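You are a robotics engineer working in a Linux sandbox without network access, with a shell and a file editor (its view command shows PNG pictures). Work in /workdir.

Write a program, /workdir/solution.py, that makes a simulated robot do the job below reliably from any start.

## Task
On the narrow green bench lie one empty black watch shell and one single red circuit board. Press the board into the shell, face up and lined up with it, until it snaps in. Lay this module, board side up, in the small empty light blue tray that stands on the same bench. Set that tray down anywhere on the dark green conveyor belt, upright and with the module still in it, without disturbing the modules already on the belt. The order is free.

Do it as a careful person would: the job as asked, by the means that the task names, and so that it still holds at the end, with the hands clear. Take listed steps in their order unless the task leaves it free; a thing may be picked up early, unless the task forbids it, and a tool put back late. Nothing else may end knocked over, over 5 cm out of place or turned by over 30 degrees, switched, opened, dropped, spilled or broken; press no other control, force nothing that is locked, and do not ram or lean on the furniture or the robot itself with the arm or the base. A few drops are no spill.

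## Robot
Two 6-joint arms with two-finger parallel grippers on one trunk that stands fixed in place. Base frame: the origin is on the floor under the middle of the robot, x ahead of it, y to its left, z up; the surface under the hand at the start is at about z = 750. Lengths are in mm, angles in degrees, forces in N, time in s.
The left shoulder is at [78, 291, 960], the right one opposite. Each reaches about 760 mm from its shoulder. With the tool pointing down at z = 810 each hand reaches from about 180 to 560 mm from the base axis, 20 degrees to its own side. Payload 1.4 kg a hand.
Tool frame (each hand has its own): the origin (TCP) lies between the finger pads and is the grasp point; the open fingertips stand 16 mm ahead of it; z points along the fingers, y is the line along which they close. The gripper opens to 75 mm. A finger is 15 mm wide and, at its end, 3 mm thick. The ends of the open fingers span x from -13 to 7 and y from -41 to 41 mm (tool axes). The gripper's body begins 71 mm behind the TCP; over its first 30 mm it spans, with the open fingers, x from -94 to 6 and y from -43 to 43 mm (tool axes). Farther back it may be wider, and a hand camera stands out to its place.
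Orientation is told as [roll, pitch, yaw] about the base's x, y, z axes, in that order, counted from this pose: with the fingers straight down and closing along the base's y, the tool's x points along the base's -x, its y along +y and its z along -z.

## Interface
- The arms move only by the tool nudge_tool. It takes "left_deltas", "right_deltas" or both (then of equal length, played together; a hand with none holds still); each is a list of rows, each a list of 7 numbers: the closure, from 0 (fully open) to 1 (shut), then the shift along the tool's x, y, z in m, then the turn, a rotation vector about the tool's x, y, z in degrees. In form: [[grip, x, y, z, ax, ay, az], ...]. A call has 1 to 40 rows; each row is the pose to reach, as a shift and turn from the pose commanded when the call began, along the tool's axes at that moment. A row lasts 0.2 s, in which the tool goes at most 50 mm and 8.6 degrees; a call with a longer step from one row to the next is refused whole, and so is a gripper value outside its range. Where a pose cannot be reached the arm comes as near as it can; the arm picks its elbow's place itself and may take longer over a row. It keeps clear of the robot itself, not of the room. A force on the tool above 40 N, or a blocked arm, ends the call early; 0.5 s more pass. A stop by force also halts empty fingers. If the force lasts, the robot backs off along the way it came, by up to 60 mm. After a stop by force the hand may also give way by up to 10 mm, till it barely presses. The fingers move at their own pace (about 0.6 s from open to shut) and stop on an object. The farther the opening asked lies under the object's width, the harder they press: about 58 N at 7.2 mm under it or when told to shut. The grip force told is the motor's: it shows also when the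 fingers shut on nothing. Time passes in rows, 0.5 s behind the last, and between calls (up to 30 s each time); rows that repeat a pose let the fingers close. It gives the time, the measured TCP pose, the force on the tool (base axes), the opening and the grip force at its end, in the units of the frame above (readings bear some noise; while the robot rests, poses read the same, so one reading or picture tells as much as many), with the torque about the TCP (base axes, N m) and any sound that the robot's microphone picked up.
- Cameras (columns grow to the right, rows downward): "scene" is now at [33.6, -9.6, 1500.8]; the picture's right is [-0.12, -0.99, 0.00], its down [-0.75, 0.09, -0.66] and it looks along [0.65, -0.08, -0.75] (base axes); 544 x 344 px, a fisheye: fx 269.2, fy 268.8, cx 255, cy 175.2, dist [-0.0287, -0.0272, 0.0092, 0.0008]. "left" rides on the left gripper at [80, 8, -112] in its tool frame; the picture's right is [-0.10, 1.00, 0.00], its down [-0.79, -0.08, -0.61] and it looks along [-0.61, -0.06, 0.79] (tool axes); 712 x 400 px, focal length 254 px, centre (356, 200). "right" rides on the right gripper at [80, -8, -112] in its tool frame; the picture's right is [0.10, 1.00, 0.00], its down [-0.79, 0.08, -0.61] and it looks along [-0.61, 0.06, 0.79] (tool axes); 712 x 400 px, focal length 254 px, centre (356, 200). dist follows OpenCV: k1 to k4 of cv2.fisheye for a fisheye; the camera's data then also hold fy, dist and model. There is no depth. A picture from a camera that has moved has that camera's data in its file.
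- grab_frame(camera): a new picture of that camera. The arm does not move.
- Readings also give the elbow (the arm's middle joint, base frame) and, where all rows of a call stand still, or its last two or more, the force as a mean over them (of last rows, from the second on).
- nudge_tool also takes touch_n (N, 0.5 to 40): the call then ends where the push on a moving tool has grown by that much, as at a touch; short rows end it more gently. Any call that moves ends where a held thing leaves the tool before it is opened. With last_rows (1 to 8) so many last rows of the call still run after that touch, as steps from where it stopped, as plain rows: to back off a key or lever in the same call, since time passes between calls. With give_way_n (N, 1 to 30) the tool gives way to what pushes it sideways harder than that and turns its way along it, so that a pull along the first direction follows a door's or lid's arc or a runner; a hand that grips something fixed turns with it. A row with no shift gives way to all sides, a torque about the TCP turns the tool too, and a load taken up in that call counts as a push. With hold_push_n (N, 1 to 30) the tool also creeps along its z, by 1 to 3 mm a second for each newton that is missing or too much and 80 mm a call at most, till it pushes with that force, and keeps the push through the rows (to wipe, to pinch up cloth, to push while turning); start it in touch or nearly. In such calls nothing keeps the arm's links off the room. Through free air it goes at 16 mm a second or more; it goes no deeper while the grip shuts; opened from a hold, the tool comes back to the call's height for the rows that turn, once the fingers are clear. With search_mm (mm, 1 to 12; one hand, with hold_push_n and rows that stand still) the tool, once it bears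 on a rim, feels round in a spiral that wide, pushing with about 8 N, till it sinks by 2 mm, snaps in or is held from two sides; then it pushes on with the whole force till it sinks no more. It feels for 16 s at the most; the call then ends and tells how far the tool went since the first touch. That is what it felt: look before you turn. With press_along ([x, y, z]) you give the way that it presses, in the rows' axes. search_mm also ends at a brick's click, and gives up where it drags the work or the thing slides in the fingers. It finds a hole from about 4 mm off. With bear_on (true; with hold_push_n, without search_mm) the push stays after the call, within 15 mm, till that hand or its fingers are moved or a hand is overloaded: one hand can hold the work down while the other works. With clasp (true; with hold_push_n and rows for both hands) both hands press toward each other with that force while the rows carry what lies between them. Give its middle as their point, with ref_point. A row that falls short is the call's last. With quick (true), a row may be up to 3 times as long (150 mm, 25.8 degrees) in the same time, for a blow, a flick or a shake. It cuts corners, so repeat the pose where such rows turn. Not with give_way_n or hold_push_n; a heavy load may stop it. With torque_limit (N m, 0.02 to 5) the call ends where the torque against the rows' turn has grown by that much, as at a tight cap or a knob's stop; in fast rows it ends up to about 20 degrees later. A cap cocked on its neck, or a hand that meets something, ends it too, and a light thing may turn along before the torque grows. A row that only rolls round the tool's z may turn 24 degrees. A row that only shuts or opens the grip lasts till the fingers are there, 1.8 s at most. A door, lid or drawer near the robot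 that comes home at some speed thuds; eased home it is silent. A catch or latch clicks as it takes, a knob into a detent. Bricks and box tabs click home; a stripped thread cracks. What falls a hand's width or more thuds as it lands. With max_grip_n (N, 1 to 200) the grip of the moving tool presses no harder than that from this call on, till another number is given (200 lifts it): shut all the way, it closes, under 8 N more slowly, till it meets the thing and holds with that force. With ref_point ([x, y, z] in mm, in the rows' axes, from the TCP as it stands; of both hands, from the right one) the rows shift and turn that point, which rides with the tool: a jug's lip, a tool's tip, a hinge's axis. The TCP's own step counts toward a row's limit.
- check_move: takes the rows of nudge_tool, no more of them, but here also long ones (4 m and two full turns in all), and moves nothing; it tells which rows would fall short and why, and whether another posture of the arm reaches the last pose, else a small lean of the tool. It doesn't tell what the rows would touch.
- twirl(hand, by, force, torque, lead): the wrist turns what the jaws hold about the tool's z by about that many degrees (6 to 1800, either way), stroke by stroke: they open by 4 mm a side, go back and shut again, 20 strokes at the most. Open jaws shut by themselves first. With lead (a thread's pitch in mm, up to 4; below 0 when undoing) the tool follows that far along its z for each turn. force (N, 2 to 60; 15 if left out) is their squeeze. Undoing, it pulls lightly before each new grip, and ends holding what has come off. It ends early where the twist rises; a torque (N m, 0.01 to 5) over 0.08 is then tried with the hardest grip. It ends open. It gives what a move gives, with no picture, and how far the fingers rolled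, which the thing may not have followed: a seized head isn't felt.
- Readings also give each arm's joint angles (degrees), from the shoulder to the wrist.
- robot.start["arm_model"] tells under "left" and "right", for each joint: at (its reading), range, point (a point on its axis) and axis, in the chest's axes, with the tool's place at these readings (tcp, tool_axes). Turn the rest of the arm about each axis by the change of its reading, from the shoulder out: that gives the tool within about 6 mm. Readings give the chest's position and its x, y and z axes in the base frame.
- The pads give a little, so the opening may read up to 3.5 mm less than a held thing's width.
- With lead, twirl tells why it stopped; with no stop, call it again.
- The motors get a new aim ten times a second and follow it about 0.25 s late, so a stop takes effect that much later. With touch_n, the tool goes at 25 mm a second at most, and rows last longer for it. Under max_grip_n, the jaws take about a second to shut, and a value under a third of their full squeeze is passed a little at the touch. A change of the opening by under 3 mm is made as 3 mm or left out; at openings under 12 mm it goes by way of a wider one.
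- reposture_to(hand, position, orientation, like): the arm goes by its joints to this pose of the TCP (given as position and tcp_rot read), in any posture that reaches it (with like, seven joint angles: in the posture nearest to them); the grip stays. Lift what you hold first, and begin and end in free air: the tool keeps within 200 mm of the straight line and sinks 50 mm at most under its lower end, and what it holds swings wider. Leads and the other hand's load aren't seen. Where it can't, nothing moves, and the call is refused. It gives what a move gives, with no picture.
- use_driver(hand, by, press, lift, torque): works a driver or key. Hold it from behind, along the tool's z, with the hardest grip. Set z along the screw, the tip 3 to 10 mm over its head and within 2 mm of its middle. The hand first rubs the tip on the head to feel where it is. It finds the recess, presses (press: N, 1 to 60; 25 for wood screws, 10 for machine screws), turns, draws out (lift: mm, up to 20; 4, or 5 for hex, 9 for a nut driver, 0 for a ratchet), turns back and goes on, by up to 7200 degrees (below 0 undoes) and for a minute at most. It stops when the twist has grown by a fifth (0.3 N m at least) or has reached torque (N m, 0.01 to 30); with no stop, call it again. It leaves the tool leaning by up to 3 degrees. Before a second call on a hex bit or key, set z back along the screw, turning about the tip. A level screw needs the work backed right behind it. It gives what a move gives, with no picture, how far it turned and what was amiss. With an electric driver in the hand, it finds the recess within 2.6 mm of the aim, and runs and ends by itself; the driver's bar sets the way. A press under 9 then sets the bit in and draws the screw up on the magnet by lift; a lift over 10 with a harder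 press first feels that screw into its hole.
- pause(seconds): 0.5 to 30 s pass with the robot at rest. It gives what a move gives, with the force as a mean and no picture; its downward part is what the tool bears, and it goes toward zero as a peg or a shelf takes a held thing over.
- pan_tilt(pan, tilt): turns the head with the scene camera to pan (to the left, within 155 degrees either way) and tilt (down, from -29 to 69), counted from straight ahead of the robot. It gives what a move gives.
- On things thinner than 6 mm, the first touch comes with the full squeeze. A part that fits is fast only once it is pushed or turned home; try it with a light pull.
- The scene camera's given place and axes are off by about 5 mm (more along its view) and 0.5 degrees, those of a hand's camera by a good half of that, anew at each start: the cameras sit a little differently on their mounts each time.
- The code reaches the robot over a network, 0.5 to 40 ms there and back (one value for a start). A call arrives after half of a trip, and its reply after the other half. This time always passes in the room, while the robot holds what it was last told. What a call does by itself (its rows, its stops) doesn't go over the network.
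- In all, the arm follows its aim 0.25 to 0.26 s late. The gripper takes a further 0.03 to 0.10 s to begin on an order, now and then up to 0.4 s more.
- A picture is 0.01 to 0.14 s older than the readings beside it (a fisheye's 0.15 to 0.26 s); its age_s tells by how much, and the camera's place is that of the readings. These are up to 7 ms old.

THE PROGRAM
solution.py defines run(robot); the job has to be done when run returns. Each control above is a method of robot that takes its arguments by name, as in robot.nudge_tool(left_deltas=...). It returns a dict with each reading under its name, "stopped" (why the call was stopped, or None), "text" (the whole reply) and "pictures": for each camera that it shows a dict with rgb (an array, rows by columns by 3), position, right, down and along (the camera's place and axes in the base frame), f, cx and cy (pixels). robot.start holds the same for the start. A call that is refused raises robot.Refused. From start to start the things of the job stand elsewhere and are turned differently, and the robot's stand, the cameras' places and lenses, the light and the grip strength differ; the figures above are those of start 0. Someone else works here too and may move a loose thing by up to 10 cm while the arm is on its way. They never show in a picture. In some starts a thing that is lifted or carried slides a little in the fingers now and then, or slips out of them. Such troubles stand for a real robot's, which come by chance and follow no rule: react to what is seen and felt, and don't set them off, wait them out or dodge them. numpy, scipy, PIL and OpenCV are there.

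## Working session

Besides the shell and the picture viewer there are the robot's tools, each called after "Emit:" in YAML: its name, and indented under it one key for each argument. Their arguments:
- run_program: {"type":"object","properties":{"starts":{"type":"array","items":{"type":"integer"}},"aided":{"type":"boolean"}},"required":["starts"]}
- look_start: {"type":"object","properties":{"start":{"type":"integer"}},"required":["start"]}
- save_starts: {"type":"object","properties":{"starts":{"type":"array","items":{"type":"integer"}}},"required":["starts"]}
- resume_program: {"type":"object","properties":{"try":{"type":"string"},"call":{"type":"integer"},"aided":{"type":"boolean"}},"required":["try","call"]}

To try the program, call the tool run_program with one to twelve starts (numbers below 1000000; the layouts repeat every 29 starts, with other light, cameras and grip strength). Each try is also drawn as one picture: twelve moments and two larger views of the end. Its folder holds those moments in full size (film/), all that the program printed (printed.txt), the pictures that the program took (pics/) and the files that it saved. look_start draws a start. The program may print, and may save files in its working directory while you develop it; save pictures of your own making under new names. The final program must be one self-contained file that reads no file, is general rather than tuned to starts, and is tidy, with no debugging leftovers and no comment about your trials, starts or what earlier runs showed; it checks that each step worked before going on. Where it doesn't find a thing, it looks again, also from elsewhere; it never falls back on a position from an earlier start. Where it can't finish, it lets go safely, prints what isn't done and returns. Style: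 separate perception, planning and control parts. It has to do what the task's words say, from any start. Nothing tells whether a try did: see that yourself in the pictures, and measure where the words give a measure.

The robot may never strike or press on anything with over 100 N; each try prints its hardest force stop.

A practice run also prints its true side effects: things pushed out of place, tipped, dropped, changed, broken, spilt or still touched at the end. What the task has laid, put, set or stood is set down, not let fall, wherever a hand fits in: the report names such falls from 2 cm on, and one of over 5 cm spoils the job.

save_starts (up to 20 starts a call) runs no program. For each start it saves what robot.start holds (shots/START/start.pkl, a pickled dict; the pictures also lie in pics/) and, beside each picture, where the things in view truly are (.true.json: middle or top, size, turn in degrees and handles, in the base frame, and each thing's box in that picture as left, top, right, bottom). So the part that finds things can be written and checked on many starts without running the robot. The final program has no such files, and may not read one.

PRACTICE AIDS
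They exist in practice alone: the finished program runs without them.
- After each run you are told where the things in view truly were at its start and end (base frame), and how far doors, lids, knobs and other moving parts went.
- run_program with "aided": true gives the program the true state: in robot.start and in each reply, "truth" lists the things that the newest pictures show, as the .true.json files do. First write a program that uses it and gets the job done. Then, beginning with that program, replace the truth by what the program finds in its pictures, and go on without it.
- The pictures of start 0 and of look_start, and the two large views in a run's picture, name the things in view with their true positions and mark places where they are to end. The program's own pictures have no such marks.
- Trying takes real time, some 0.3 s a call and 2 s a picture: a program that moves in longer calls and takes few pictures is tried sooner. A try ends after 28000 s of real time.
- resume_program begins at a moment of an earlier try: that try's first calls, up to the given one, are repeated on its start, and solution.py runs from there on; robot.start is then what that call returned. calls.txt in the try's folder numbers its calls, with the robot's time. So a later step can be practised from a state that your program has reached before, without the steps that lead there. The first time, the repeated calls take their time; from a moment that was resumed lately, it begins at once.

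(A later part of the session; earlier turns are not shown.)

```bash
cd /workdir; cat src/h_plan.py src/i_scene.py
```

```text
# --------------------------------------------------------------------------------------
# Planning: clearance, routes and the choice of hand, grasp and place
# --------------------------------------------------------------------------------------

@dataclass
class Plan:
    """Which hand takes a thing how, the pose to bring it to, and how awkward all that is."""
    hand: str
    grasp: np.ndarray
    goal: np.ndarray
    cost: float


def distance_to(boxes, points):
    """From points to the nearest box; negative inside of one."""
    points, nearest = points.astype(np.float32), np.full(points.shape[:-1], 100.0, np.float32)
    for box in boxes:
        frame = inv(box.pose).astype(np.float32)
        near = np.abs(points[..., 1] - box.pose[1, 3]) < np.abs(box.pose[1, :3]) @ box.half + 70
        beyond = np.abs(points[near] @ frame[:3, :3].T + frame[:3, 3]) - box.half.astype(np.float32)
        gaps = np.sqrt((np.maximum(beyond, 0) ** 2).sum(-1)) + np.minimum(beyond.max(-1), 0)
        nearest[near] = np.minimum(nearest[near], gaps)
    return nearest


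def arm_balls(chain, joints):
    """The middles of the balls that make up an arm from the elbow on."""
    _, elbow, wrist, hub, axis = chain.links(joints)
    return np.stack([elbow + share * (wrist - elbow) for share in np.linspace(0, 1, 9)]
                    + [hub + length * axis for length in (0, 28, 56)], -2)


def unease(ease):
    """A cost that is 1 with no room at all and fades with more of it."""
    return np.exp(-np.maximum(ease, -40) / 6.0)


def distances(poses, pose):
    """The level distances of many poses from one."""
    return np.linalg.norm(poses[:, :2, 3] - pose[:2, 3], axis=1)


def grid_poses(xs, ys, yaws, height):
    turns = [turn(z=yaw) for yaw in yaws]
    return np.array([shift(x, y, height) @ turned for x in xs for y in ys for turned in turns])


class Planner:
    """Chooses moves by their ease: the least room, in mm, to any obstacle or limit of the arm."""
    ARM_RADIUS = 35.0
    AMPLE = 20.0
    EXTRA_MOVE = 0.3
    TOO_AWKWARD = 1.2
    VIEWINGS = np.array([shift(0, y, 28) @ SEATING for y in (46, -60)])
    BODY = [Box.between((-100, -437, 733), (175, 437, 858)),
            Box.between((0, 250, 858), (110, 350, 1012)), Box.between((0, -350, 858), (110, -250, 1012))]
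    SIGHT_LINE = np.array([(34, -10, -32), (34, 10, -32)])

    def __init__(self, chains, layout, things, mishaps):
        """The mishaps are, for each hand, the tool poses at which something has gone wrong."""
        self.chains, self.layout, self.things, self.mishaps = chains, layout, things, mishaps

    def obstacles(self, *ignored):
        return self.layout.boxes + [box for thing in self.things if thing not in ignored for box in thing.boxes()]

    def ease(self, hand, tools, points, boxes):
        """The ease of tool poses; the points, in the tool frame, are the gripper and its load."""
        chain = self.chains[hand]
        joints = chain.solve(tools)
        ease = np.minimum(chain.slack(joints) - 2, 0.6 * (joints[..., 2] - 20))
        possible = ease > -5
        tools, balls = tools[possible], arm_balls(chain, joints[possible])
        places = points @ np.swapaxes(tools[:, :3, :3], 1, 2) + tools[:, None, :3, 3]
        room = np.minimum(distance_to(boxes + self.BODY, places).min(-1),
                          distance_to(boxes, balls).min(-1) - self.ARM_RADIUS)
        ease[possible] = np.minimum(ease[possible], room)
        return np.where(possible, ease, -40)

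    @staticmethod
    def outfit(gap, thing=None, held=None):
        """The points of the gripper and of what it holds."""
        return gripper_points(gap) if thing is None else np.vstack([gripper_points(gap), apply(held, thing.points)])

    def access(self, thing, hand, grasp, poses, loaded, ignored=()):
        """The cost of coming down to a thing at some poses, or of coming down with it."""
        lifts = np.array([shift(z=lift) for lift in ((0, 22) if thing.shape is TRAY else (0, 28, 56))])
        points = np.vstack([self.outfit(thing.opening, thing if loaded else None, inv(grasp)), self.SIGHT_LINE])
        tools, boxes = poses @ grasp, self.obstacles(thing, *ignored)
        tries = sum((distances(tools, tool) < 30) & (tools[:, :3, 0] @ tool[:3, 0] > 0.9)
                    for tool in self.mishaps[hand])
        return unease(self.ease(hand, lifts[:, None] @ tools, points, boxes).min(0)) + 0.15 * tries ** 2

    def table(self, thing, poses, loaded, ignored=()):
        """The access costs by hand and grasp (rows) and by pose (columns)."""
        return np.array([self.access(thing, hand, grasp, poses, loaded, ignored) + cost / 2
                         for hand in HANDS for grasp, cost in thing.grasps])

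    def transfer(self, thing, goals, goal_costs=0.0):
        """The best way to bring a thing to one of the goals in one go."""
        costs = self.table(thing, thing.pose[None], False) + self.table(thing, goals, True) + goal_costs
        plans = [Plan(hand, grasp, goals[row.argmin()], row.min())
                 for (hand, (grasp, _)), row in zip(product(HANDS, thing.grasps), costs)]
        best, lift = None, shift(z=22)
        for plan in sorted(plans, key=lambda plan: plan.cost)[:5]:
            if best is None or plan.cost < best.cost:
                _, ease = self.route(plan.hand, lift @ thing.pose @ plan.grasp, lift @ plan.goal @ plan.grasp,
                                     thing.width, thing, inv(plan.grasp))
                plan.cost += max(unease(ease) - unease(7) - plan.cost / 2, 0)
                best = plan if best is None or plan.cost < best.cost else best
        return best

    def onward(self, thing, spots, goals, goal_costs=0.0, ignored=()):
        """For each spot, the cost of bringing a thing from there to one of the goals."""
        arrival = (self.table(thing, goals, True, ignored) + goal_costs).min(1, keepdims=True)
        return (self.table(thing, spots, False, ignored) + arrival).min(0)

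    def spots(self, thing):
        """Poses on the bench, and a cost for being far from where the thing is, or beyond the tray."""
        margin = 75 if thing.shape is TRAY else 62
        poses = grid_poses(np.linspace(self.layout.edge + margin, self.layout.rail - margin + 15, 4),
                           np.arange(-300, 301, 30), range(-180, 180, 30), BENCH_Z)
        turned = np.abs(wrap(np.array([yaw_of(pose) for pose in poses]) - yaw_of(thing.pose)))
        tray_y = next(other.pose[1, 3] for other in self.things if other.shape is TRAY)
        beyond = (poses[:, 1, 3] - tray_y) * (thing.pose[1, 3] - tray_y) < 0
        return poses, distances(poses, thing.pose) / 3000 + turned / 4000 + 0.3 * beyond

    def next_move(self, thing, goals, goal_costs=0.0):
        """A move to a goal or, if that is much better, to a spot from which to go on: (plan, is it the last)."""
        direct = self.transfer(thing, goals, goal_costs)
        if direct.cost > 2 * self.EXTRA_MOVE:
            spots, detour = self.spots(thing)
            relay = self.transfer(thing, spots, detour + self.onward(thing, spots, goals, goal_costs))
            if relay.cost + self.EXTRA_MOVE < direct.cost:
                return relay, False
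        return direct, True

    def in_tray(self, module, tray):
        """Poses of the module on the tray's floor, with a cost for lying off its middle."""
        middle = inv(shift(*module.walls[0].pose[:2, 3]))
        places = [(x, yaw) for x in (-10, 0, 10, 20) for yaw in (-15, 0, 15)]
        poses = [tray.pose @ turn(z=end) @ shift(-x, 0, TRAY_FLOOR[2]) @ turn(z=yaw) @ middle
                 for end in (0, 180) for x, yaw in places]
        return np.array(poses), np.array([abs(x) / 600 for x, _ in places] * 2)

    def on_belt(self, tray):
        """Poses of the tray wholly on the belt, with a cost for being near its edge or far away."""
        poses, costs = [], []
        for yaw in range(-180, 180, 10):
            depth = np.abs(turn(z=yaw)[0, :2]) @ TRAY_SIZE[:2] / 2
            for margin, cost in ((14, 0.12), (22, 0.04), (30, 0.0)):
                for y in range(-360, 361, 30):
                    poses.append(shift(self.layout.belt + depth + margin, y, BELT_Z) @ turn(z=yaw))
                    costs.append(cost + abs(y - tray.pose[1, 3]) / 5000)
        return np.array(poses), np.array(costs)

    def viewings(self, hand, board, shell, sites):
        """For either side of the shell at some sites, the cost of holding the board there to see the shell."""
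        return np.array([self.access(board, hand, board.grasps[0][0], shift(z=-20) @ sites @ pose, True, (shell,))
                         for pose in self.VIEWINGS]) * [[1.0], [1.2]]

    def insertion(self, hand, board, shell, sites):
        """The cost of putting the board into the shell at some sites."""
        return np.maximum(self.access(board, hand, board.grasps[0][0], sites @ SEATING, True, (shell,)),
                          self.viewings(hand, board, shell, sites).min(0))

    def prepare(self, shell, board, module, tray):
        """The hand for the assembly, and a move that it needs first: (hand, thing, plan) or (hand, None, None)."""
        grasp = board.grasps[0][0]
        picks = {hand: self.access(board, hand, grasp, board.pose[None], False, (shell,))[0] for hand in HANDS}
        spots, detour = self.spots(shell)
        sites = np.concatenate([shell.pose[None], spots])
        onward = self.onward(module, sites, *self.in_tray(module, tray), ignored=(shell, board))
        costs = {hand: self.insertion(hand, board, shell, sites) + min(picks[hand], 1.0)
                 + np.minimum(onward, onward.min() + 0.8 * self.EXTRA_MOVE) for hand in HANDS}
        hand = min(HANDS, key=lambda hand: costs[hand].min())
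        blocking = self.access(board, hand, grasp, board.pose[None], False)[0] - picks[hand]
        plan = self.transfer(shell, spots, detour + costs[hand][1:])
        if plan.cost + self.EXTRA_MOVE < costs[hand][0] + blocking:
            return hand, *self._unblocked(shell, plan, tray, board)
        if picks[hand] > 2 * self.EXTRA_MOVE:
            spots, detour = self.spots(board)
            plan = self.transfer(board, spots, detour + self.access(board, hand, grasp, spots, False))
            if plan.cost < picks[hand] + 0.5:
                return hand, *self._unblocked(board, plan, tray, shell)
        return hand, None, None

    def _unblocked(self, thing, plan, tray, other):
        """The move of a thing or, if the tray stands in its way, a move of the tray first: (thing, plan)."""
        if plan.cost > self.TOO_AWKWARD and apart(tray.pose, thing.pose) < 170:
            spots, detour = self.spots(tray)
            room = np.minimum(distances(spots, thing.pose), distances(spots, other.pose))
            aside = self.transfer(tray, spots, detour + unease((room - 170) / 3))
            if aside.cost < plan.cost:
                return tray, aside
        return thing, plan

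    def press(self, module, *parts):
        """The hand and the pose of its shut fingers, in the module's frame, for pressing the board home."""
        plans = [Plan(hand, pose, module.pose,
                      cost + 0.05 * HANDS.index(hand) + self.access(module, hand, pose, module.pose[None], False, parts)[0])
                 for hand in HANDS for pose, cost in PRESSES]
        return min(plans, key=lambda plan: plan.cost)

    def lookouts(self, hand):
        """Tool poses, best first, from which the camera sees its fingertips against the bare bench."""
        x = (self.layout.edge + self.layout.rail) / 2
        places = grid_poses((x - 35, x, x + 35), range(-300, 301, 30), [0], BENCH_Z)
        tools = places @ pinch((-45, 0), 0, 70)
        backdrop = at(np.array(list(product((-35, 0, 35), (-70, -35, 0, 35, 70)))), 0)
        bare = distance_to(self.obstacles(), places[:, None, :3, 3] + backdrop).min(-1)
        ease = self.ease(hand, tools, gripper_points(FULL_GAP), self.obstacles())
        away = np.abs(tools[:, 1, 3] - self.chains[hand].foot[1])
        return tools[np.argsort(3 * unease(ease) + np.exp(-bare / 12) + away / 3000)]

    def hover(self, hand, tool, gap):
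        """The highest place over a tool pose that leaves room, or else the one that leaves most."""
        poses = np.array([shift(z=lift) @ tool for lift in (68, 56, 44, 32)])
        return poses[np.minimum(self.ease(hand, poses, gripper_points(gap), self.obstacles()), 12).argmax()]

    def route(self, hand, start, goal, gap, load=None, held=None):
        """Poses from start to goal, and their ease. Where the straight way is tight, it bends toward the robot.

        An empty hand keeps higher than the tray. A load keeps low and over the bench, in case it slips out.
        """
        chain, points = self.chains[hand], self.outfit(gap, load, held)
        boxes = self.obstacles(load) + [Box.between((0, -2000, 0), (2000, 2000, BENCH_Z))]
        if load is None:
            boxes.append(Box.between((0, -2000, 0), (self.layout.rail - 30, 2000, BENCH_Z + TRAY_SIZE[2] + 4)))
        line = [start] + chain.line(start, goal, 25)
        ways = [(line, 0.0)]
        for pull, share in product((0, 40, 90), (0.5, 0.2, 0.8, 0.0, 1.0)):
            bend = line[round(share * (len(line) - 1))].copy()
            bend[0, 3] = min(start[0, 3], goal[0, 3]) - pull
            if load:
                bend[0, 3] += max(self.layout.edge + 35 - apply(bend @ held, load.points)[:, 0].mean(), 0)
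            ways.append(([start] + chain.line(start, bend, 25) + chain.line(bend, goal, 25), 0.03 + pull / 500))
        best = None
        for way, cost in ways:
            if best is None or cost < best[0]:
                poses, ease = self._lifted(hand, np.array(way), points, boxes)
                cost += unease(ease).max() + 0.1 * np.maximum(unease(ease) - unease(self.AMPLE), 0).sum()
                if best is None or cost < best[0]:
                    best = cost, poses, ease.min()
        corners = [start, *best[1], goal]
        return [pose for first, last in zip(corners, corners[1:])
                for pose in chain.line(first, last, 32, 7.5) if not np.allclose(first, last)], best[2]

    def _lifted(self, hand, poses, points, boxes):
        """The poses of a way, each raised as far as it or its neighbours need, and their ease."""
        lifts, steps = np.arange(0, 131, 6.0), np.arange(len(poses))
        eases = self.ease(hand, np.array([shift(z=lift) for lift in lifts])[:, None] @ poses, points, boxes)
        reluctance = 0.05 * lifts + 0.55 * np.maximum(lifts - 18, 0)
        needed = lifts[(np.minimum(eases, self.AMPLE) - reluctance[:, None]).argmax(0)]
        poses[:, 2, 3] += (needed - 14 * np.abs(steps[:, None] - steps)).max(1)
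        return poses, self.ease(hand, poses, points, boxes)


# --------------------------------------------------------------------------------------
# Perception: where the things are
# --------------------------------------------------------------------------------------

LIKE_ENOUGH = 0.72

# How far a pose may be off, along and about the thing's axes.
ROUGH = (6, 6, 12, 4, 4, 8)
CLOSE = (4, 4, 4, 2, 2, 4)
TRACKED = (3, 3, 1.2, 0.2, 0.2, 1.2)
FLAT = (3, 3, 0.8, 0.15, 0.15, 3)
IN_HAND = (3, 3, 3, 4, 4, 4)
SNUG = (1, 1, 1, 1, 1, 1)


def clouds_of(shape, pose):
    """The clouds of points whose hulls hide what a board or module hides, with its wires."""
    wires = [at(rectangle(-6, 16, 8, 12), 3, 7), at(rectangle(19, 1, 10, 10), 3, 7)]
    return [apply(pose, points) for points in [layer[1] for layer in shape] + wires]


def is_seated(offset, leeway=0.6):
    """Whether the board lies in the shell's pocket, from its twist away from where it snaps in."""
    in_line = norm(offset[3:5]) < 6.5 and abs(offset[5]) < 4
    return in_line and norm(offset[:2]) < 1.0 + leeway and offset[2] < 2.9 + leeway


def fit_rim(photo, shell):
    """The exact pose of the shell under the board: by its studs or, if too few of them shine, by its outline."""
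    pose, studs = fit_studs(photo, shell, TRACKED)
    return pose if studs >= 2 else refine(photo, SHELL, pose, (2, 2, 0.2, 0.1, 0.1, 1), [ShapeFit.NARROW])


def fit_assembly(photo, shell):
    """The pose of a shell with the board lying loose on it, and the board's twist away from its seat."""
    bodies = [Body(SHELL, shell, CLOSE), Body(SEATED_BOARD, shell @ shift(z=PCB_SEAT_Z + 1), IN_HAND)]
    shell, board = ShapeFit(photo, bodies).run().poses
    shell, _ = fit_studs(photo.without(clouds_of(SEATED_BOARD, board), 0), shell, (2, 2, 3, 1, 1, 2))
    offset = to_twist(inv(shell @ shift(z=PCB_SEAT_Z)) @ board)
    # One picture tells little of the board's distance, so some of its height is taken back along the sight line.
    sight = apply(inv(shell), photo.pose[:3, 3])
    offset[:3] -= sight / sight[2] * np.clip(offset[2] - 2, -2, 2)
    return shell, offset


class Scene:
    """What is known of the things of the job."""

    def __init__(self):
        self.things = self.shell, self.board, self.module, self.tray = make_things()
        self.layout, self.snapped = None, False

    def in_play(self):
        return [self.tray, self.module] if self.snapped else [self.tray, self.board, self.shell]

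    def in_tray(self, thing):
        if thing is self.tray or thing.pose is None or self.tray.pose is None:
            return False
        return (np.abs((inv(self.tray.pose) @ thing.pose)[:2, 3]) < TRAY_FLOOR[:2] / 2 + 5).all()

    def board_on_shell(self):
        if self.board.pose is None or self.shell.pose is None:
            return False
        points = np.vstack([self.board.points, [0, 0, 4]])
        return distance_to(self.shell.boxes(), apply(self.board.pose, points)).min() < 1

    def tray_on_belt(self):
        base = apply(self.tray.pose, at(rectangle(0, 0, *TRAY_FLOOR[:2] + 8), 0))
        return base[:, 0].min() > self.layout.belt + 6

    def ground_under(self, thing):
        return is_blue if self.in_tray(thing) else is_green

    def survey(self, photo):
        """Find everything in a picture of the whole bench. Gives the things that are not in it."""
        first = self.layout is None
        layout = Layout(photo) if first else self.layout
        middle, missing = np.array([(layout.edge + layout.rail) / 2, 0, BENCH_Z]), []
        for thing in self.in_play():
            pose = self._find(photo, thing, layout, middle)
            if pose is not None:
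                unmoved = thing is not self.tray and thing.pose is not None and apart(pose, thing.pose) < 12
                thing.pose = shift(*pose[:3, 3]) @ turn(z=yaw_of(thing.pose if unmoved else pose))
                if thing is self.tray and first:
                    layout.add_tall_things(photo.without([apply(pose, thing.points)], 3))
                if thing is not self.tray:
                    photo = photo.without([apply(pose, corners_of(thing.shape))], 2)
            elif not (thing is self.shell and self.board_on_shell()):
                missing.append(thing)
                if thing is self.tray:
                    return missing
        if first:
            layout.add_low_things(self.without_tray(photo))
            self.layout = layout
        return missing

    def _find(self, photo, thing, layout, middle):
        if thing is self.tray:
            pose, _ = search(photo, TRAY, middle + [100, 0, 0], (230, layout.WIDTH), allowed=layout.outside_bins)
            pose, likeness = search(photo, TRAY, pose[:3, 3], 30)
        else:
            on_bench = search(self.without_tray(photo), thing.shape, middle, (160, layout.WIDTH),
                              allowed=lambda x, y: layout.on_bench(x, y, -30) & (x > layout.edge))
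            pose, likeness = max(on_bench, self._search_tray(photo, thing), key=lambda found: found[1])
        return pose if likeness > LIKE_ENOUGH else None

    def without_tray(self, photo):
        return photo.without([apply(self.tray.pose, corners_of(TRAY))], 2)

    def _search_tray(self, photo, thing):
        opening = apply(self.tray.pose, at(rectangle(0, 0, *TRAY_SIZE[:2] - 12), TRAY_SIZE[2]))
        return search(photo.within(opening), thing.shape, apply(self.tray.pose, [0, 0, TRAY_FLOOR[2]]), 70, is_blue)

    def spot(self, photo, thing, near):
        """Look for a thing on the bench in a hand's picture. True if it is there."""
        others = [apply(other.pose, other.points) for other in self.in_play()
                  if other is not thing and other.pose is not None]
        pose, likeness = search(photo.without(others, 8), thing.shape, near, 130, allowed=self.layout.on_bench)
        if likeness > LIKE_ENOUGH:
            thing.pose = pose
        return likeness > LIKE_ENOUGH

    def spot_in_tray(self, photo):
        """Look for the module in the tray in a hand's picture. True if it is there."""
        tray = self.locate(photo, self.tray)
        pose, likeness = self._search_tray(replace(photo, pose=self.tray.pose @ inv(tray) @ photo.pose), self.module)
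        if likeness > LIKE_ENOUGH:
            self.module.pose = pose
        return likeness > LIKE_ENOUGH

    def expect(self, photo, thing, pose):
        """Make sure that the picture does not show bare ground where a thing should be."""
        core = photo.hull(apply(pose, thing.core))
        is_ground, most = (is_green, 0.08) if thing is self.tray else (self.ground_under(thing), 0.45)
        if is_ground(photo.rgb[core & photo.free]).sum() > most * core.sum():
            raise Trouble(f"the {thing.name} is no longer where it was")

    def check(self, photo, load):
        """Make sure that nothing that the head camera sees has been moved."""
        if load is not self.tray:
            self.expect(photo, self.tray, self.tray.pose)
            photo = self.without_tray(photo)
        lying = [thing for thing in self.in_play()[1:]
                 if thing is not load and thing.pose is not None and not self.in_tray(thing)]
        if not self.snapped and load is not self.board and self.board_on_shell():
            lying.remove(self.shell)
        for thing in lying:
            if photo.free[photo.hull(apply(thing.pose, corners_of(thing.shape)), 2)].mean() < 0.95:
                continue
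            others = [apply(other.pose, corners_of(other.shape)) for other in lying if other is not thing]
            pose, likeness = search(photo.without(others), thing.shape, thing.pose[:3, 3], 60)
            if likeness < 0.6 or apart(pose, thing.pose) > 28:
                raise Trouble(f"the {thing.name} is no longer where it was")

    def view_of(self, photo, thing):
        """A hand's picture without the tray, which may hide some of a thing that lies beside it."""
        return photo if thing is self.tray or self.in_tray(thing) else without_blue(photo)

    def follow(self, photo, thing, pose, doubt):
        """The pose of a thing that was seen a moment ago. The black shell shows little of its tilt and distance."""
        pose = refine(self.view_of(photo, thing), thing.shape, pose, FLAT if thing is self.shell else doubt)
        self.expect(photo, thing, pose)
        return pose

    def locate(self, photo, thing):
        """The exact pose of a thing in a hand's picture. It has to lie about as it was thought to."""
        photo = self.view_of(photo, thing)
        if thing is self.tray:
            pose, likeness = slide_tray(photo, thing.pose)
        else:
            pose, likeness = search(photo, thing.shape, thing.pose[:3, 3], 45, self.ground_under(thing))
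        if likeness < 0.55 or apart(pose, thing.pose) > 38:
            raise Trouble(f"the {thing.name} is not under the hand")
        pose = refine(photo, thing.shape, pose, ROUGH)
        if abs(wrap(yaw_of(pose) - yaw_of(thing.pose))) > 20:
            thing.pose = thing.pose @ turn(z=yaw_of(pose) - yaw_of(thing.pose))
            raise Trouble(f"the {thing.name} is turned another way")
        return pose
```

```bash
cd /workdir; cat src/k_arm.py; cat mk.sh
```

```text
# --------------------------------------------------------------------------------------
# Control: one arm
# --------------------------------------------------------------------------------------

class Arm:
    """Moves one arm. Its joints trail their command by friction, so the command leads by as much."""
    MOST_ROWS = 20
    FRICTION_LAG = np.array([0.2, 0.55, 0.3, 0.3, 0.28, 0.2])
    STIFFNESS = np.array([80.0, 80.0, 80.0, 10.0, 10.0, 10.0]) * np.radians(1) ** 2 * 1000

    def __init__(self, robot, hand):
        self.robot, self.hand, self.reading = robot, hand, robot.start
        self.chain = Chain(robot.start["arm_model"][hand], np.array(robot.start["chest position"]))
        self.mount, self.calibrated, self.heard_snap = nominal_mount(hand), False, False
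        self.closure = 1 - min(self.gap, FULL_GAP) / FULL_GAP
        self.command, self.in_step = self.pose, False

    @property
    def pose(self):
        return shift(*self._read("position")) @ turn(*self._read("tcp_rot")) @ DOWN

    @property
    def gap(self):
        return self._read("finger_gap")

    def _read(self, name):
        return self.reading[f"{self.hand}_{name}"]

    def picture(self):
        return self.robot.grab_frame(camera=self.hand)["pictures"][self.hand]

    def photo(self):
        return hand_photo(self.picture(), self.pose, self.mount, self.gap)

    def calibrate(self):
        """Find the camera's place from pictures of the fingertips. True if that worked."""
        shots = []
        for gap in (62, 45, 29):
            self.grip(gap)
            shots.append((self.picture(), self.gap))
        mount = fit_mount(shots, self.mount)
        if mount is not None:
            self.mount, self.calibrated = mount, True
        return self.calibrated

    def get_in_step(self):
        """Give an absolute command, so that it is known exactly. Only in free air."""
        if not self.in_step:
            self.command = self.pose
            self.reading = self.robot.reposture_to(hand=self.hand, position=self._read("position"),
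                                                   orientation=self._read("tcp_rot"))
            self.in_step = True

    def send(self, commands, **options):
        """Play commanded poses, one to a row, with more rows where a step is too long for one."""
        steps = []
        for first, last in zip([self.command, *commands], commands):
            twist = to_twist(inv(first) @ last)
            count = int(max(norm(twist[:3]) / 46, norm(twist[3:]) / 8.2)) + 1
            steps += [first @ from_twist(twist * row / count) for row in range(1, count + 1)]
        for first in range(0, len(steps), self.MOST_ROWS):
            batch = steps[first:first + self.MOST_ROWS]
            twists = [to_twist(inv(self.command) @ pose) * ([0.001] * 3 + [1] * 3) for pose in batch]
            rows = [[float(self.closure)] + twist.tolist() for twist in twists]
            self.reading = self.robot.nudge_tool(**{f"{self.hand}_deltas": rows}, **options)
            self.command = batch[-1]
            self.heard_snap |= any("snap" in line for line in self.reading["text"].splitlines() if "heard" in line)
            if self.reading["stopped"] or "out of reach" in self.reading["text"]:
                self.command, self.in_step = self.pose, False
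                raise Trouble(self.reading["stopped"] or f"the {self.hand} arm fell short")

    def follow(self, poses):
        """Pass through poses, leading each joint in the way that it has to go."""
        joints = self.chain.solve(self.pose)
        lead, commands = self.chain.solve(self.command) - joints, []
        for wanted in self.chain.solve(np.array(poses)):
            way, share = np.sign(wanted - joints), np.clip(np.abs(wanted - joints) / 0.12, 0, 1)
            lead += share * (way * np.clip(way * lead, self.FRICTION_LAG, 2.5 * self.FRICTION_LAG) - lead)
            commands.append(self.chain.forward(wanted + lead))
            joints = wanted
        self.send(commands)

    def move(self, goal, step=35.0):
        """Go along a straight line, by so many mm in a row."""
        self.follow(self.chain.line(self.pose, goal, step))

    def _ramp(self, joints, rows=3):
        first = self.chain.solve(self.command)
        self.send([self.chain.forward(first + (joints - first) * (row + 1) / rows) for row in range(rows)])

    def _slopes(self, held, axes):
        """How a frame on the tool shifts and turns along some axes, for a degree of each joint."""
        joints = self.chain.solve(self.pose)
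        origin = shift(*(self.pose @ held - axes)[:3, 3]) @ axes
        riding = inv(self.chain.forward(joints)) @ origin
        return np.array([to_twist(inv(origin) @ self.chain.forward(joints + 0.1 * probe) @ riding) / 0.1
                         for probe in np.eye(6)]).T

    def creep(self, down, held, goal):
        """Sink a little with shoulder and elbow, and steer a held frame toward a goal with the wrist.

        No heavy joint has to turn back for this, so none sticks or jumps.
        """
        sideways, change = [0, 1, 5], np.zeros(6)
        error = -to_twist(inv(goal) @ self.pose @ held)[sideways]
        change[1:3] = np.linalg.lstsq(self._slopes(held, np.eye(4))[:3, 1:3], [0, 0, -down], rcond=None)[0]
        change[3:] = np.clip(0.7 * np.linalg.solve(self._slopes(held, goal)[sideways, 3:], error), -0.8, 0.8)
        command = self.chain.solve(self.command)
        lead, way = command - self.chain.solve(self.pose), np.sign(change)
        least = self.FRICTION_LAG * [0, 1, 1, 0.5, 0.5, 0.5]
        slack = way * np.maximum(least - way * lead, 0) * np.clip(np.abs(change) / 0.12, 0, 1)
        self._ramp(command + change + slack)

    @property
    def held_up(self):
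        """How far the hand stays above its command."""
        return self.pose[2, 3] - self.command[2, 3]

    def touch_down(self, most):
        """Go on downward in small steps until the hand no longer follows. False if it touched nothing."""
        self.move(shift(z=-2) @ self.pose)
        heights = [self.pose[2, 3]]
        for _ in range(int(most / 2.5) + 3):
            self.send([shift(z=-1.25 * row) @ self.command for row in (1, 2)])
            heights.append(self.pose[2, 3])
            if len(heights) > 3 and heights[-4] - heights[-1] < 2.0:
                self.send([shift(z=4) @ self.command])
                return True
        return False

    def push_until_snap(self, most):
        """Press straight down with the fingertips, harder and harder, and ease off again."""
        per_newton = -self._slopes(shift(z=TIP_Z), np.eye(4))[2] / self.STIFFNESS
        relaxed = self.chain.solve(self.command)
        for force in np.arange(3.0, most, 3.0):
            self._ramp(relaxed + force * per_newton)
            if self.heard_snap:
                break
        self._ramp(relaxed, rows=6)

    def grip(self, gap, force=200):
        self.closure = float(np.clip(1 - gap / FULL_GAP, 0, 1))
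        self.send([self.command], max_grip_n=force)
#!/bin/bash
cd /workdir; if [ "$1" = final ]; then cat src/[a-y]_*.py > solution.py; else cat src/[a-y]_*.py dev/trace.py $2 > solution.py; fi; python3 -c "import solution"
```

```bash
cd /workdir; cat src/m_job.py
```

```text
# --------------------------------------------------------------------------------------
# Control: handling the things
# --------------------------------------------------------------------------------------

class Worker:
    """Looks, picks up, sets down, inserts and presses, with one arm at a time."""
    HEAD_POSES = ((0, 58), (14, 52), (-14, 64))

    def __init__(self, robot):
        self.robot, self.scene = robot, Scene()
        self.arms = {hand: Arm(robot, hand) for hand in HANDS}
        self.arm, self.load, self.held = self.arms["right"], None, None
        self.mishaps = {hand: [] for hand in HANDS}

    @property
    def planner(self):
        chains = {hand: arm.chain for hand, arm in self.arms.items()}
        return Planner(chains, self.scene.layout, self.scene.in_play(), self.mishaps)

    # Getting about

    def travel(self, goal):
        arm = self.arm
        poses, ease = self.planner.route(arm.hand, arm.pose, goal, arm.gap, self.load, self.held)
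        if ease < -8:
            raise Trouble(f"there is no free way for the {arm.hand} arm")
        if poses:
            arm.follow(poses)

    def hover(self, tool):
        self.travel(self.planner.hover(self.arm.hand, tool, self.arm.gap))

    def park(self, arm):
        side = 1 if arm.hand == "left" else -1
        pose, self.arm = shift(200, 460 * side, 960) @ turn(z=30 * side) @ DOWN, arm
        if norm((arm.pose - pose)[:3, 3]) > 30:
            arm.get_in_step()
            self.travel(pose) if self.scene.layout else arm.move(pose)

    def use(self, hand):
        """Work with this hand, with the other one out of the way."""
        for other in self.arms.values():
            if other.hand != hand:
                self.park(other)
        self.arm = self.arms[hand]
        self.arm.get_in_step()
        return self.arm

    def take_up(self, hand):
        """Use a hand for fine work, which needs its camera's exact place."""
        arm = self.use(hand)
        for tool in [] if arm.calibrated else self.planner.lookouts(hand)[:12:4]:
            self.travel(tool)
            if arm.calibrate():
                break
        return arm

    # Looking

    def head_photo(self):
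        """The head camera's picture with the arms, and what they carry, masked out."""
        photo = photo_from(self.robot.grab_frame(camera="scene")["pictures"]["scene"])
        cube, clouds = at(rectangle(0, 0, 70, 70), -35, 35), []
        for arm in self.arms.values():
            shoulder, elbow, wrist, hub, axis = arm.chain.links(arm.chain.solve(arm.pose))
            links = [(shoulder, elbow), (elbow, wrist), (wrist, hub, hub + 56 * axis, arm.pose[:3, 3] / 3 + hub * 2 / 3)]
            clouds += [np.vstack([cube + place for place in link]) for link in links]
            clouds.append(apply(arm.pose, gripper_points(arm.gap)))
        if self.load:
            clouds.append(apply(self.arm.pose @ self.held, self.load.points))
        return photo.without(clouds, 5)

    def survey(self):
        """Find all the things, with the head from several sides and then, if need be, with the hands."""
        self.withdraw()
        for pan, tilt in self.HEAD_POSES:
            self.robot.pan_tilt(pan=pan, tilt=tilt)
            missing = self.scene.survey(self.head_photo())
            if not missing:
                return
        for thing in missing:
            if self.scene.layout is None or not self.scan_for(thing):
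                raise Trouble(f"the {thing.name} is nowhere to be seen")

    def scan_for(self, thing):
        """Look for a thing with the hands' cameras, in the tray and along the bench. True if it was found."""
        layout, tray = self.scene.layout, self.scene.tray
        if thing is self.scene.module:
            plan = self.planner.transfer(tray, tray.pose[None])
            arm = self.use(plan.hand)
            arm.grip(FULL_GAP)
            self.hover(tray.pose @ plan.grasp)
            if self.scene.spot_in_tray(arm.photo()):
                return True
        for y in (-220, -80, 80, 220):
            arm = self.use("right" if y < 0 else "left")
            arm.grip(FULL_GAP)
            for x in (layout.edge + 60, layout.edge + 150):
                self.travel(shift(x, y, 860) @ turn(y=-20) @ DOWN)
                if self.scene.spot(arm.photo(), thing, np.array([x + 30, y, BENCH_Z])):
                    return True
        return False

    def approach(self, thing, grasp, gap):
        """Bring the empty hand over a thing, and give the thing's exact pose."""
        arm = self.arm
        arm.grip(gap)
        self.hover(thing.pose @ grasp)
        self.scene.check(self.head_photo(), None)
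        return self.scene.locate(arm.photo(), thing)

    def look_at_load(self, doubt=IN_HAND, **options):
        """See how the load sits in the fingers now. Gives the photo, with a small load masked out."""
        photo, shape = self.arm.photo(), self.load.shape
        doubt = {self.scene.tray: SNUG, self.scene.shell: FLAT}.get(self.load, doubt)
        pose = refine(photo, shape, self.arm.pose @ self.held, doubt, **options)
        self.held = inv(self.arm.pose) @ pose
        return photo.without(clouds_of(shape, pose), 0)

    # Picking up and setting down

    def pick(self, thing, hand, grasp):
        arm = self.take_up(hand)
        pose = self.approach(thing, grasp, thing.opening)
        arm.move(pose @ shift(z=28) @ grasp, 12)
        pose = self.scene.follow(arm.photo(), thing, pose, CLOSE)
        for lift, step in ((0, 6),) if thing is self.scene.tray else ((11, 5), (0, 3)):
            arm.move(pose @ shift(z=lift) @ grasp, step)
            pose = self.scene.follow(arm.photo(), thing, pose, TRACKED)
        miss = to_twist(inv(pose @ grasp) @ arm.pose)
        if norm(miss[:2]) > thing.play / 3 or miss[2] < -7:
            raise Trouble(f"the fingers did not get round the {thing.name}")
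        arm.grip(0, thing.squeeze)
        self.load, self.held = thing, inv(arm.pose) @ pose
        if not self.is_holding():
            raise Trouble(f"the fingers missed the {thing.name}")
        arm.move(shift(z=20) @ arm.pose, 7)
        self.look_at_load()
        if not self.is_holding() or (self.held @ grasp)[2, 3] > 9:
            raise Trouble(f"the {thing.name} did not come up with the hand")

    def is_holding(self):
        return self.load is not None and self.arm.closure == 1 and 0.25 < self.arm.gap / self.load.width < 1.6

    def set_down(self, goal):
        arm, thing = self.arm, self.load
        arm.move(shift(z=12) @ goal @ inv(self.held), 6)
        arm.touch_down(34)
        self.let_go()
        thing.pose = levelled(arm.pose @ self.held, goal[2, 3])
        arm.move(shift(z=26) @ arm.pose, 9)

    def let_go(self):
        thing, self.load = self.load, None
        self.arm.grip(thing.opening)

    def carry(self, thing, plan):
        """Bring a thing to a place on the bench or the belt."""
        self.pick(thing, plan.hand, plan.grasp)
        self.travel(shift(z=22) @ plan.goal @ inv(self.held))
        self.scene.check(self.head_photo(), thing)
        self.look_at_load()
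        self.set_down(plan.goal)

    def lay_in_tray(self, plan):
        module, tray = self.scene.module, self.scene.tray
        self.pick(module, plan.hand, plan.grasp)
        self.scene.check(self.head_photo(), module)
        self.travel(shift(z=58) @ plan.goal @ inv(self.held))
        place = inv(tray.pose) @ plan.goal
        pose = self.scene.locate(self.look_at_load(), tray)
        self.arm.move(pose @ shift(z=54) @ place @ inv(self.held), 10)
        self.arm.move(pose @ shift(z=26) @ place @ inv(self.held), 10)
        self.set_down(self.scene.follow(self.look_at_load(), tray, pose, TRACKED) @ place)
        module.pose = plan.goal

    # Assembling

    def insert(self):
        """Lower the board in the hand into the shell's pocket and let go of it."""
        arm, scene = self.arm, self.scene
        side = self.planner.viewings(arm.hand, scene.board, scene.shell, scene.shell.pose[None]).argmin()
        viewing = Planner.VIEWINGS[side]
        self.travel(scene.shell.pose @ viewing @ inv(self.held))
        scene.check(self.head_photo(), scene.board)
        shell = scene.locate(self.look_at_load(), scene.shell)
        for attempt in range(9):
            if attempt % 3 == 0:
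                arm.move(shell @ viewing @ inv(self.held), 10)
                photo = scene.view_of(self.look_at_load(), scene.shell)
                shell, _ = fit_studs(photo, refine(photo, SHELL, shell, CLOSE), CLOSE)
                scene.expect(photo, scene.shell, shell)
            shell, seated = self.lower_into(shell)
            if seated:
                self.let_go()
                scene.board.pose = scene.shell.pose
                arm.move(shift(z=22) @ arm.pose, 6)
                return
            arm.move(shift(z=14) @ arm.pose, 4)
        raise Trouble("the board does not go into the shell")

    def track(self, shell):
        """The shell's pose now, with the board over it, and the board's twist away from its seat."""
        pose = fit_rim(self.look_at_load(SNUG, softenings=[(1, 0, 0)]), shell)
        return pose, to_twist(inv(pose) @ self.arm.pose @ self.held @ inv(SEATING))

    def lower_into(self, shell):
        """One try: steer while sinking, wait over the rim until all is in line, then go in."""
        arm = self.arm
        arm.move(shell @ shift(z=26) @ SEATING @ inv(self.held), 8)
        shell, _ = self.track(shell)
        arm.move(shell @ shift(z=16) @ SEATING @ inv(self.held), 3)
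        free, pushed = arm.held_up, 0.0
        for _ in range(18):
            shell, offset = self.track(shell)
            height, sideways = offset[2], norm(offset[:2])
            if is_seated(offset) and (height < 1.6 or pushed > 8):
                return shell, True
            if pushed > 11 or arm.held_up - free > 9 or (pushed and height > 4.5 and sideways > 1.15):
                break
            if pushed or height < 4.5 or (height < 10 and sideways < 0.55 and abs(offset[5]) < 1.2):
                down = 2.5
                pushed += down
            elif height < 7 and sideways > 1.15:
                break
            else:
                down = float(np.clip(height - 9.0, 0, 2.5))
            arm.creep(down, self.held @ inv(SEATING), shell)
        return shell, False

    def press(self):
        """Press the board home, if it lies in the pocket. True if it snapped in."""
        scene, module = self.scene, self.scene.module
        module.pose = scene.board.pose
        plan = self.planner.press(module, scene.shell, scene.board)
        arm = self.take_up(plan.hand)
        shell = self.approach(module, plan.grasp, 48)
        arm.move(shell @ shift(z=28) @ plan.grasp, 12)
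        photo = scene.view_of(arm.photo(), module)
        shell, offset = fit_assembly(photo, shell)
        scene.expect(photo, module, shell)
        if is_seated(offset, 1.5):
            arm.grip(0)
            arm.move(shell @ shift(z=11) @ plan.grasp, 4)
            if arm.touch_down(22):
                arm.push_until_snap(34)
            scene.snapped = arm.heard_snap
            arm.move(shift(z=24) @ arm.pose, 6)
        return scene.snapped

    # When something has gone wrong

    def note_mishap(self):
        self.mishaps[self.arm.hand].append(self.arm.pose)

    def recover(self, in_place):
        """Get the hand free, and set down what is still in it: on a good spot, or right where it is."""
        arm = self.arm
        self.scene.snapped = any(each.heard_snap for each in self.arms.values())
        if self.load and not self.is_holding():
            self.let_go()
        if not arm.in_step:
            arm.send([shift(z=lift) @ arm.command for lift in (6, 12, 18)])
            arm.get_in_step()
        if self.load and in_place:
            arm.touch_down(160)
            self.let_go()
            arm.move(shift(z=26) @ arm.pose, 9)
        elif self.load:
            self.look_at_load()
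            self.load.pose = levelled(arm.pose @ self.held, BENCH_Z)
            spots, detour = self.planner.spots(self.load)
            spot = spots[(self.planner.access(self.load, arm.hand, inv(self.held), spots, True) + detour).argmin()]
            self.travel(shift(z=22) @ spot @ inv(self.held))
            self.set_down(spot)

    def withdraw(self):
        for arm in self.arms.values():
            self.park(arm)


# --------------------------------------------------------------------------------------
# Control: the job
# --------------------------------------------------------------------------------------

class Job:
    """Takes the next step that the scene calls for, and looks afresh after any trouble."""
    MOST_STEPS = 36
    MOST_TROUBLES = 12

    def __init__(self, robot):
        self.worker, self.troubles = Worker(robot), (Trouble, robot.Refused, ValueError, cv2.error)
        self.scene, self.must_survey = self.worker.scene, True
        self.module_laid = self.tray_set = False

    def left_to_do(self):
        steps = (("press the board into the shell", self.scene.snapped),
                 ("lay the module in the tray", self.module_laid),
                 ("set the tray on the belt", self.tray_set),
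                 ("see that all is in its place", not self.must_survey))
        return [step for step, done in steps if not done]

    def assemble(self):
        worker, scene = self.worker, self.scene
        if scene.board_on_shell():
            if not worker.press():
                worker.note_mishap()
                worker.carry(scene.board, worker.planner.transfer(scene.board, *worker.planner.spots(scene.board)))
            return
        hand, thing, plan = worker.planner.prepare(*scene.things)
        if thing:
            worker.carry(thing, plan)
        else:
            worker.pick(scene.board, hand, scene.board.grasps[0][0])
            worker.insert()

    def load_tray(self):
        """A module that has slipped into the tray is laid down anew, if the hand gets at it."""
        worker, scene = self.worker, self.scene
        plan, last = worker.planner.next_move(scene.module, *worker.planner.in_tray(scene.module, scene.tray))
        if scene.in_tray(scene.module) and (plan.cost > Planner.TOO_AWKWARD or not last):
            self.module_laid = True
        elif last:
            worker.lay_in_tray(plan)
            self.module_laid = self.must_survey = True
        else:
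            worker.carry(scene.module, plan)

    def deliver(self):
        """A tray that has slipped onto the belt is set down anew, if the hand gets at it."""
        worker, scene = self.worker, self.scene
        plan, last = worker.planner.next_move(scene.tray, *worker.planner.on_belt(scene.tray))
        if scene.tray_on_belt() and (plan.cost > Planner.TOO_AWKWARD or not last):
            self.tray_set = True
        else:
            scene.module.pose, self.must_survey = None, True
            worker.carry(scene.tray, plan)
            self.tray_set = last

    def step(self):
        scene = self.scene
        if self.must_survey:
            self.worker.survey()
            self.must_survey = False
            self.module_laid = self.module_laid and scene.in_tray(scene.module)
            self.tray_set = self.tray_set and scene.tray_on_belt()
        if not scene.snapped:
            self.assemble()
        elif not self.module_laid:
            self.load_tray()
        elif not self.tray_set:
            self.deliver()

    def attempt(self, action, *arguments):
        """True if the action went through without trouble."""
        try:
            action(*arguments)
        except self.troubles as trouble:
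            print(f"Trouble: {trouble}")
            self.must_survey = True
            return False
        return True

    def work(self):
        troubles = 0
        for _ in range(self.MOST_STEPS):
            if not self.attempt(self.step):
                troubles += 1
                self.worker.note_mishap()
                any(self.attempt(self.worker.recover, in_place) for in_place in (False, False, True, True))
            if troubles >= self.MOST_TROUBLES or not self.left_to_do():
                break
        self.attempt(self.worker.withdraw)
        left = self.left_to_do()
        print(f"Not done: {'; '.join(left)}." if left else "Done: the tray stands on the belt with the module in it.")


def run(robot):
    Job(robot).work()
```

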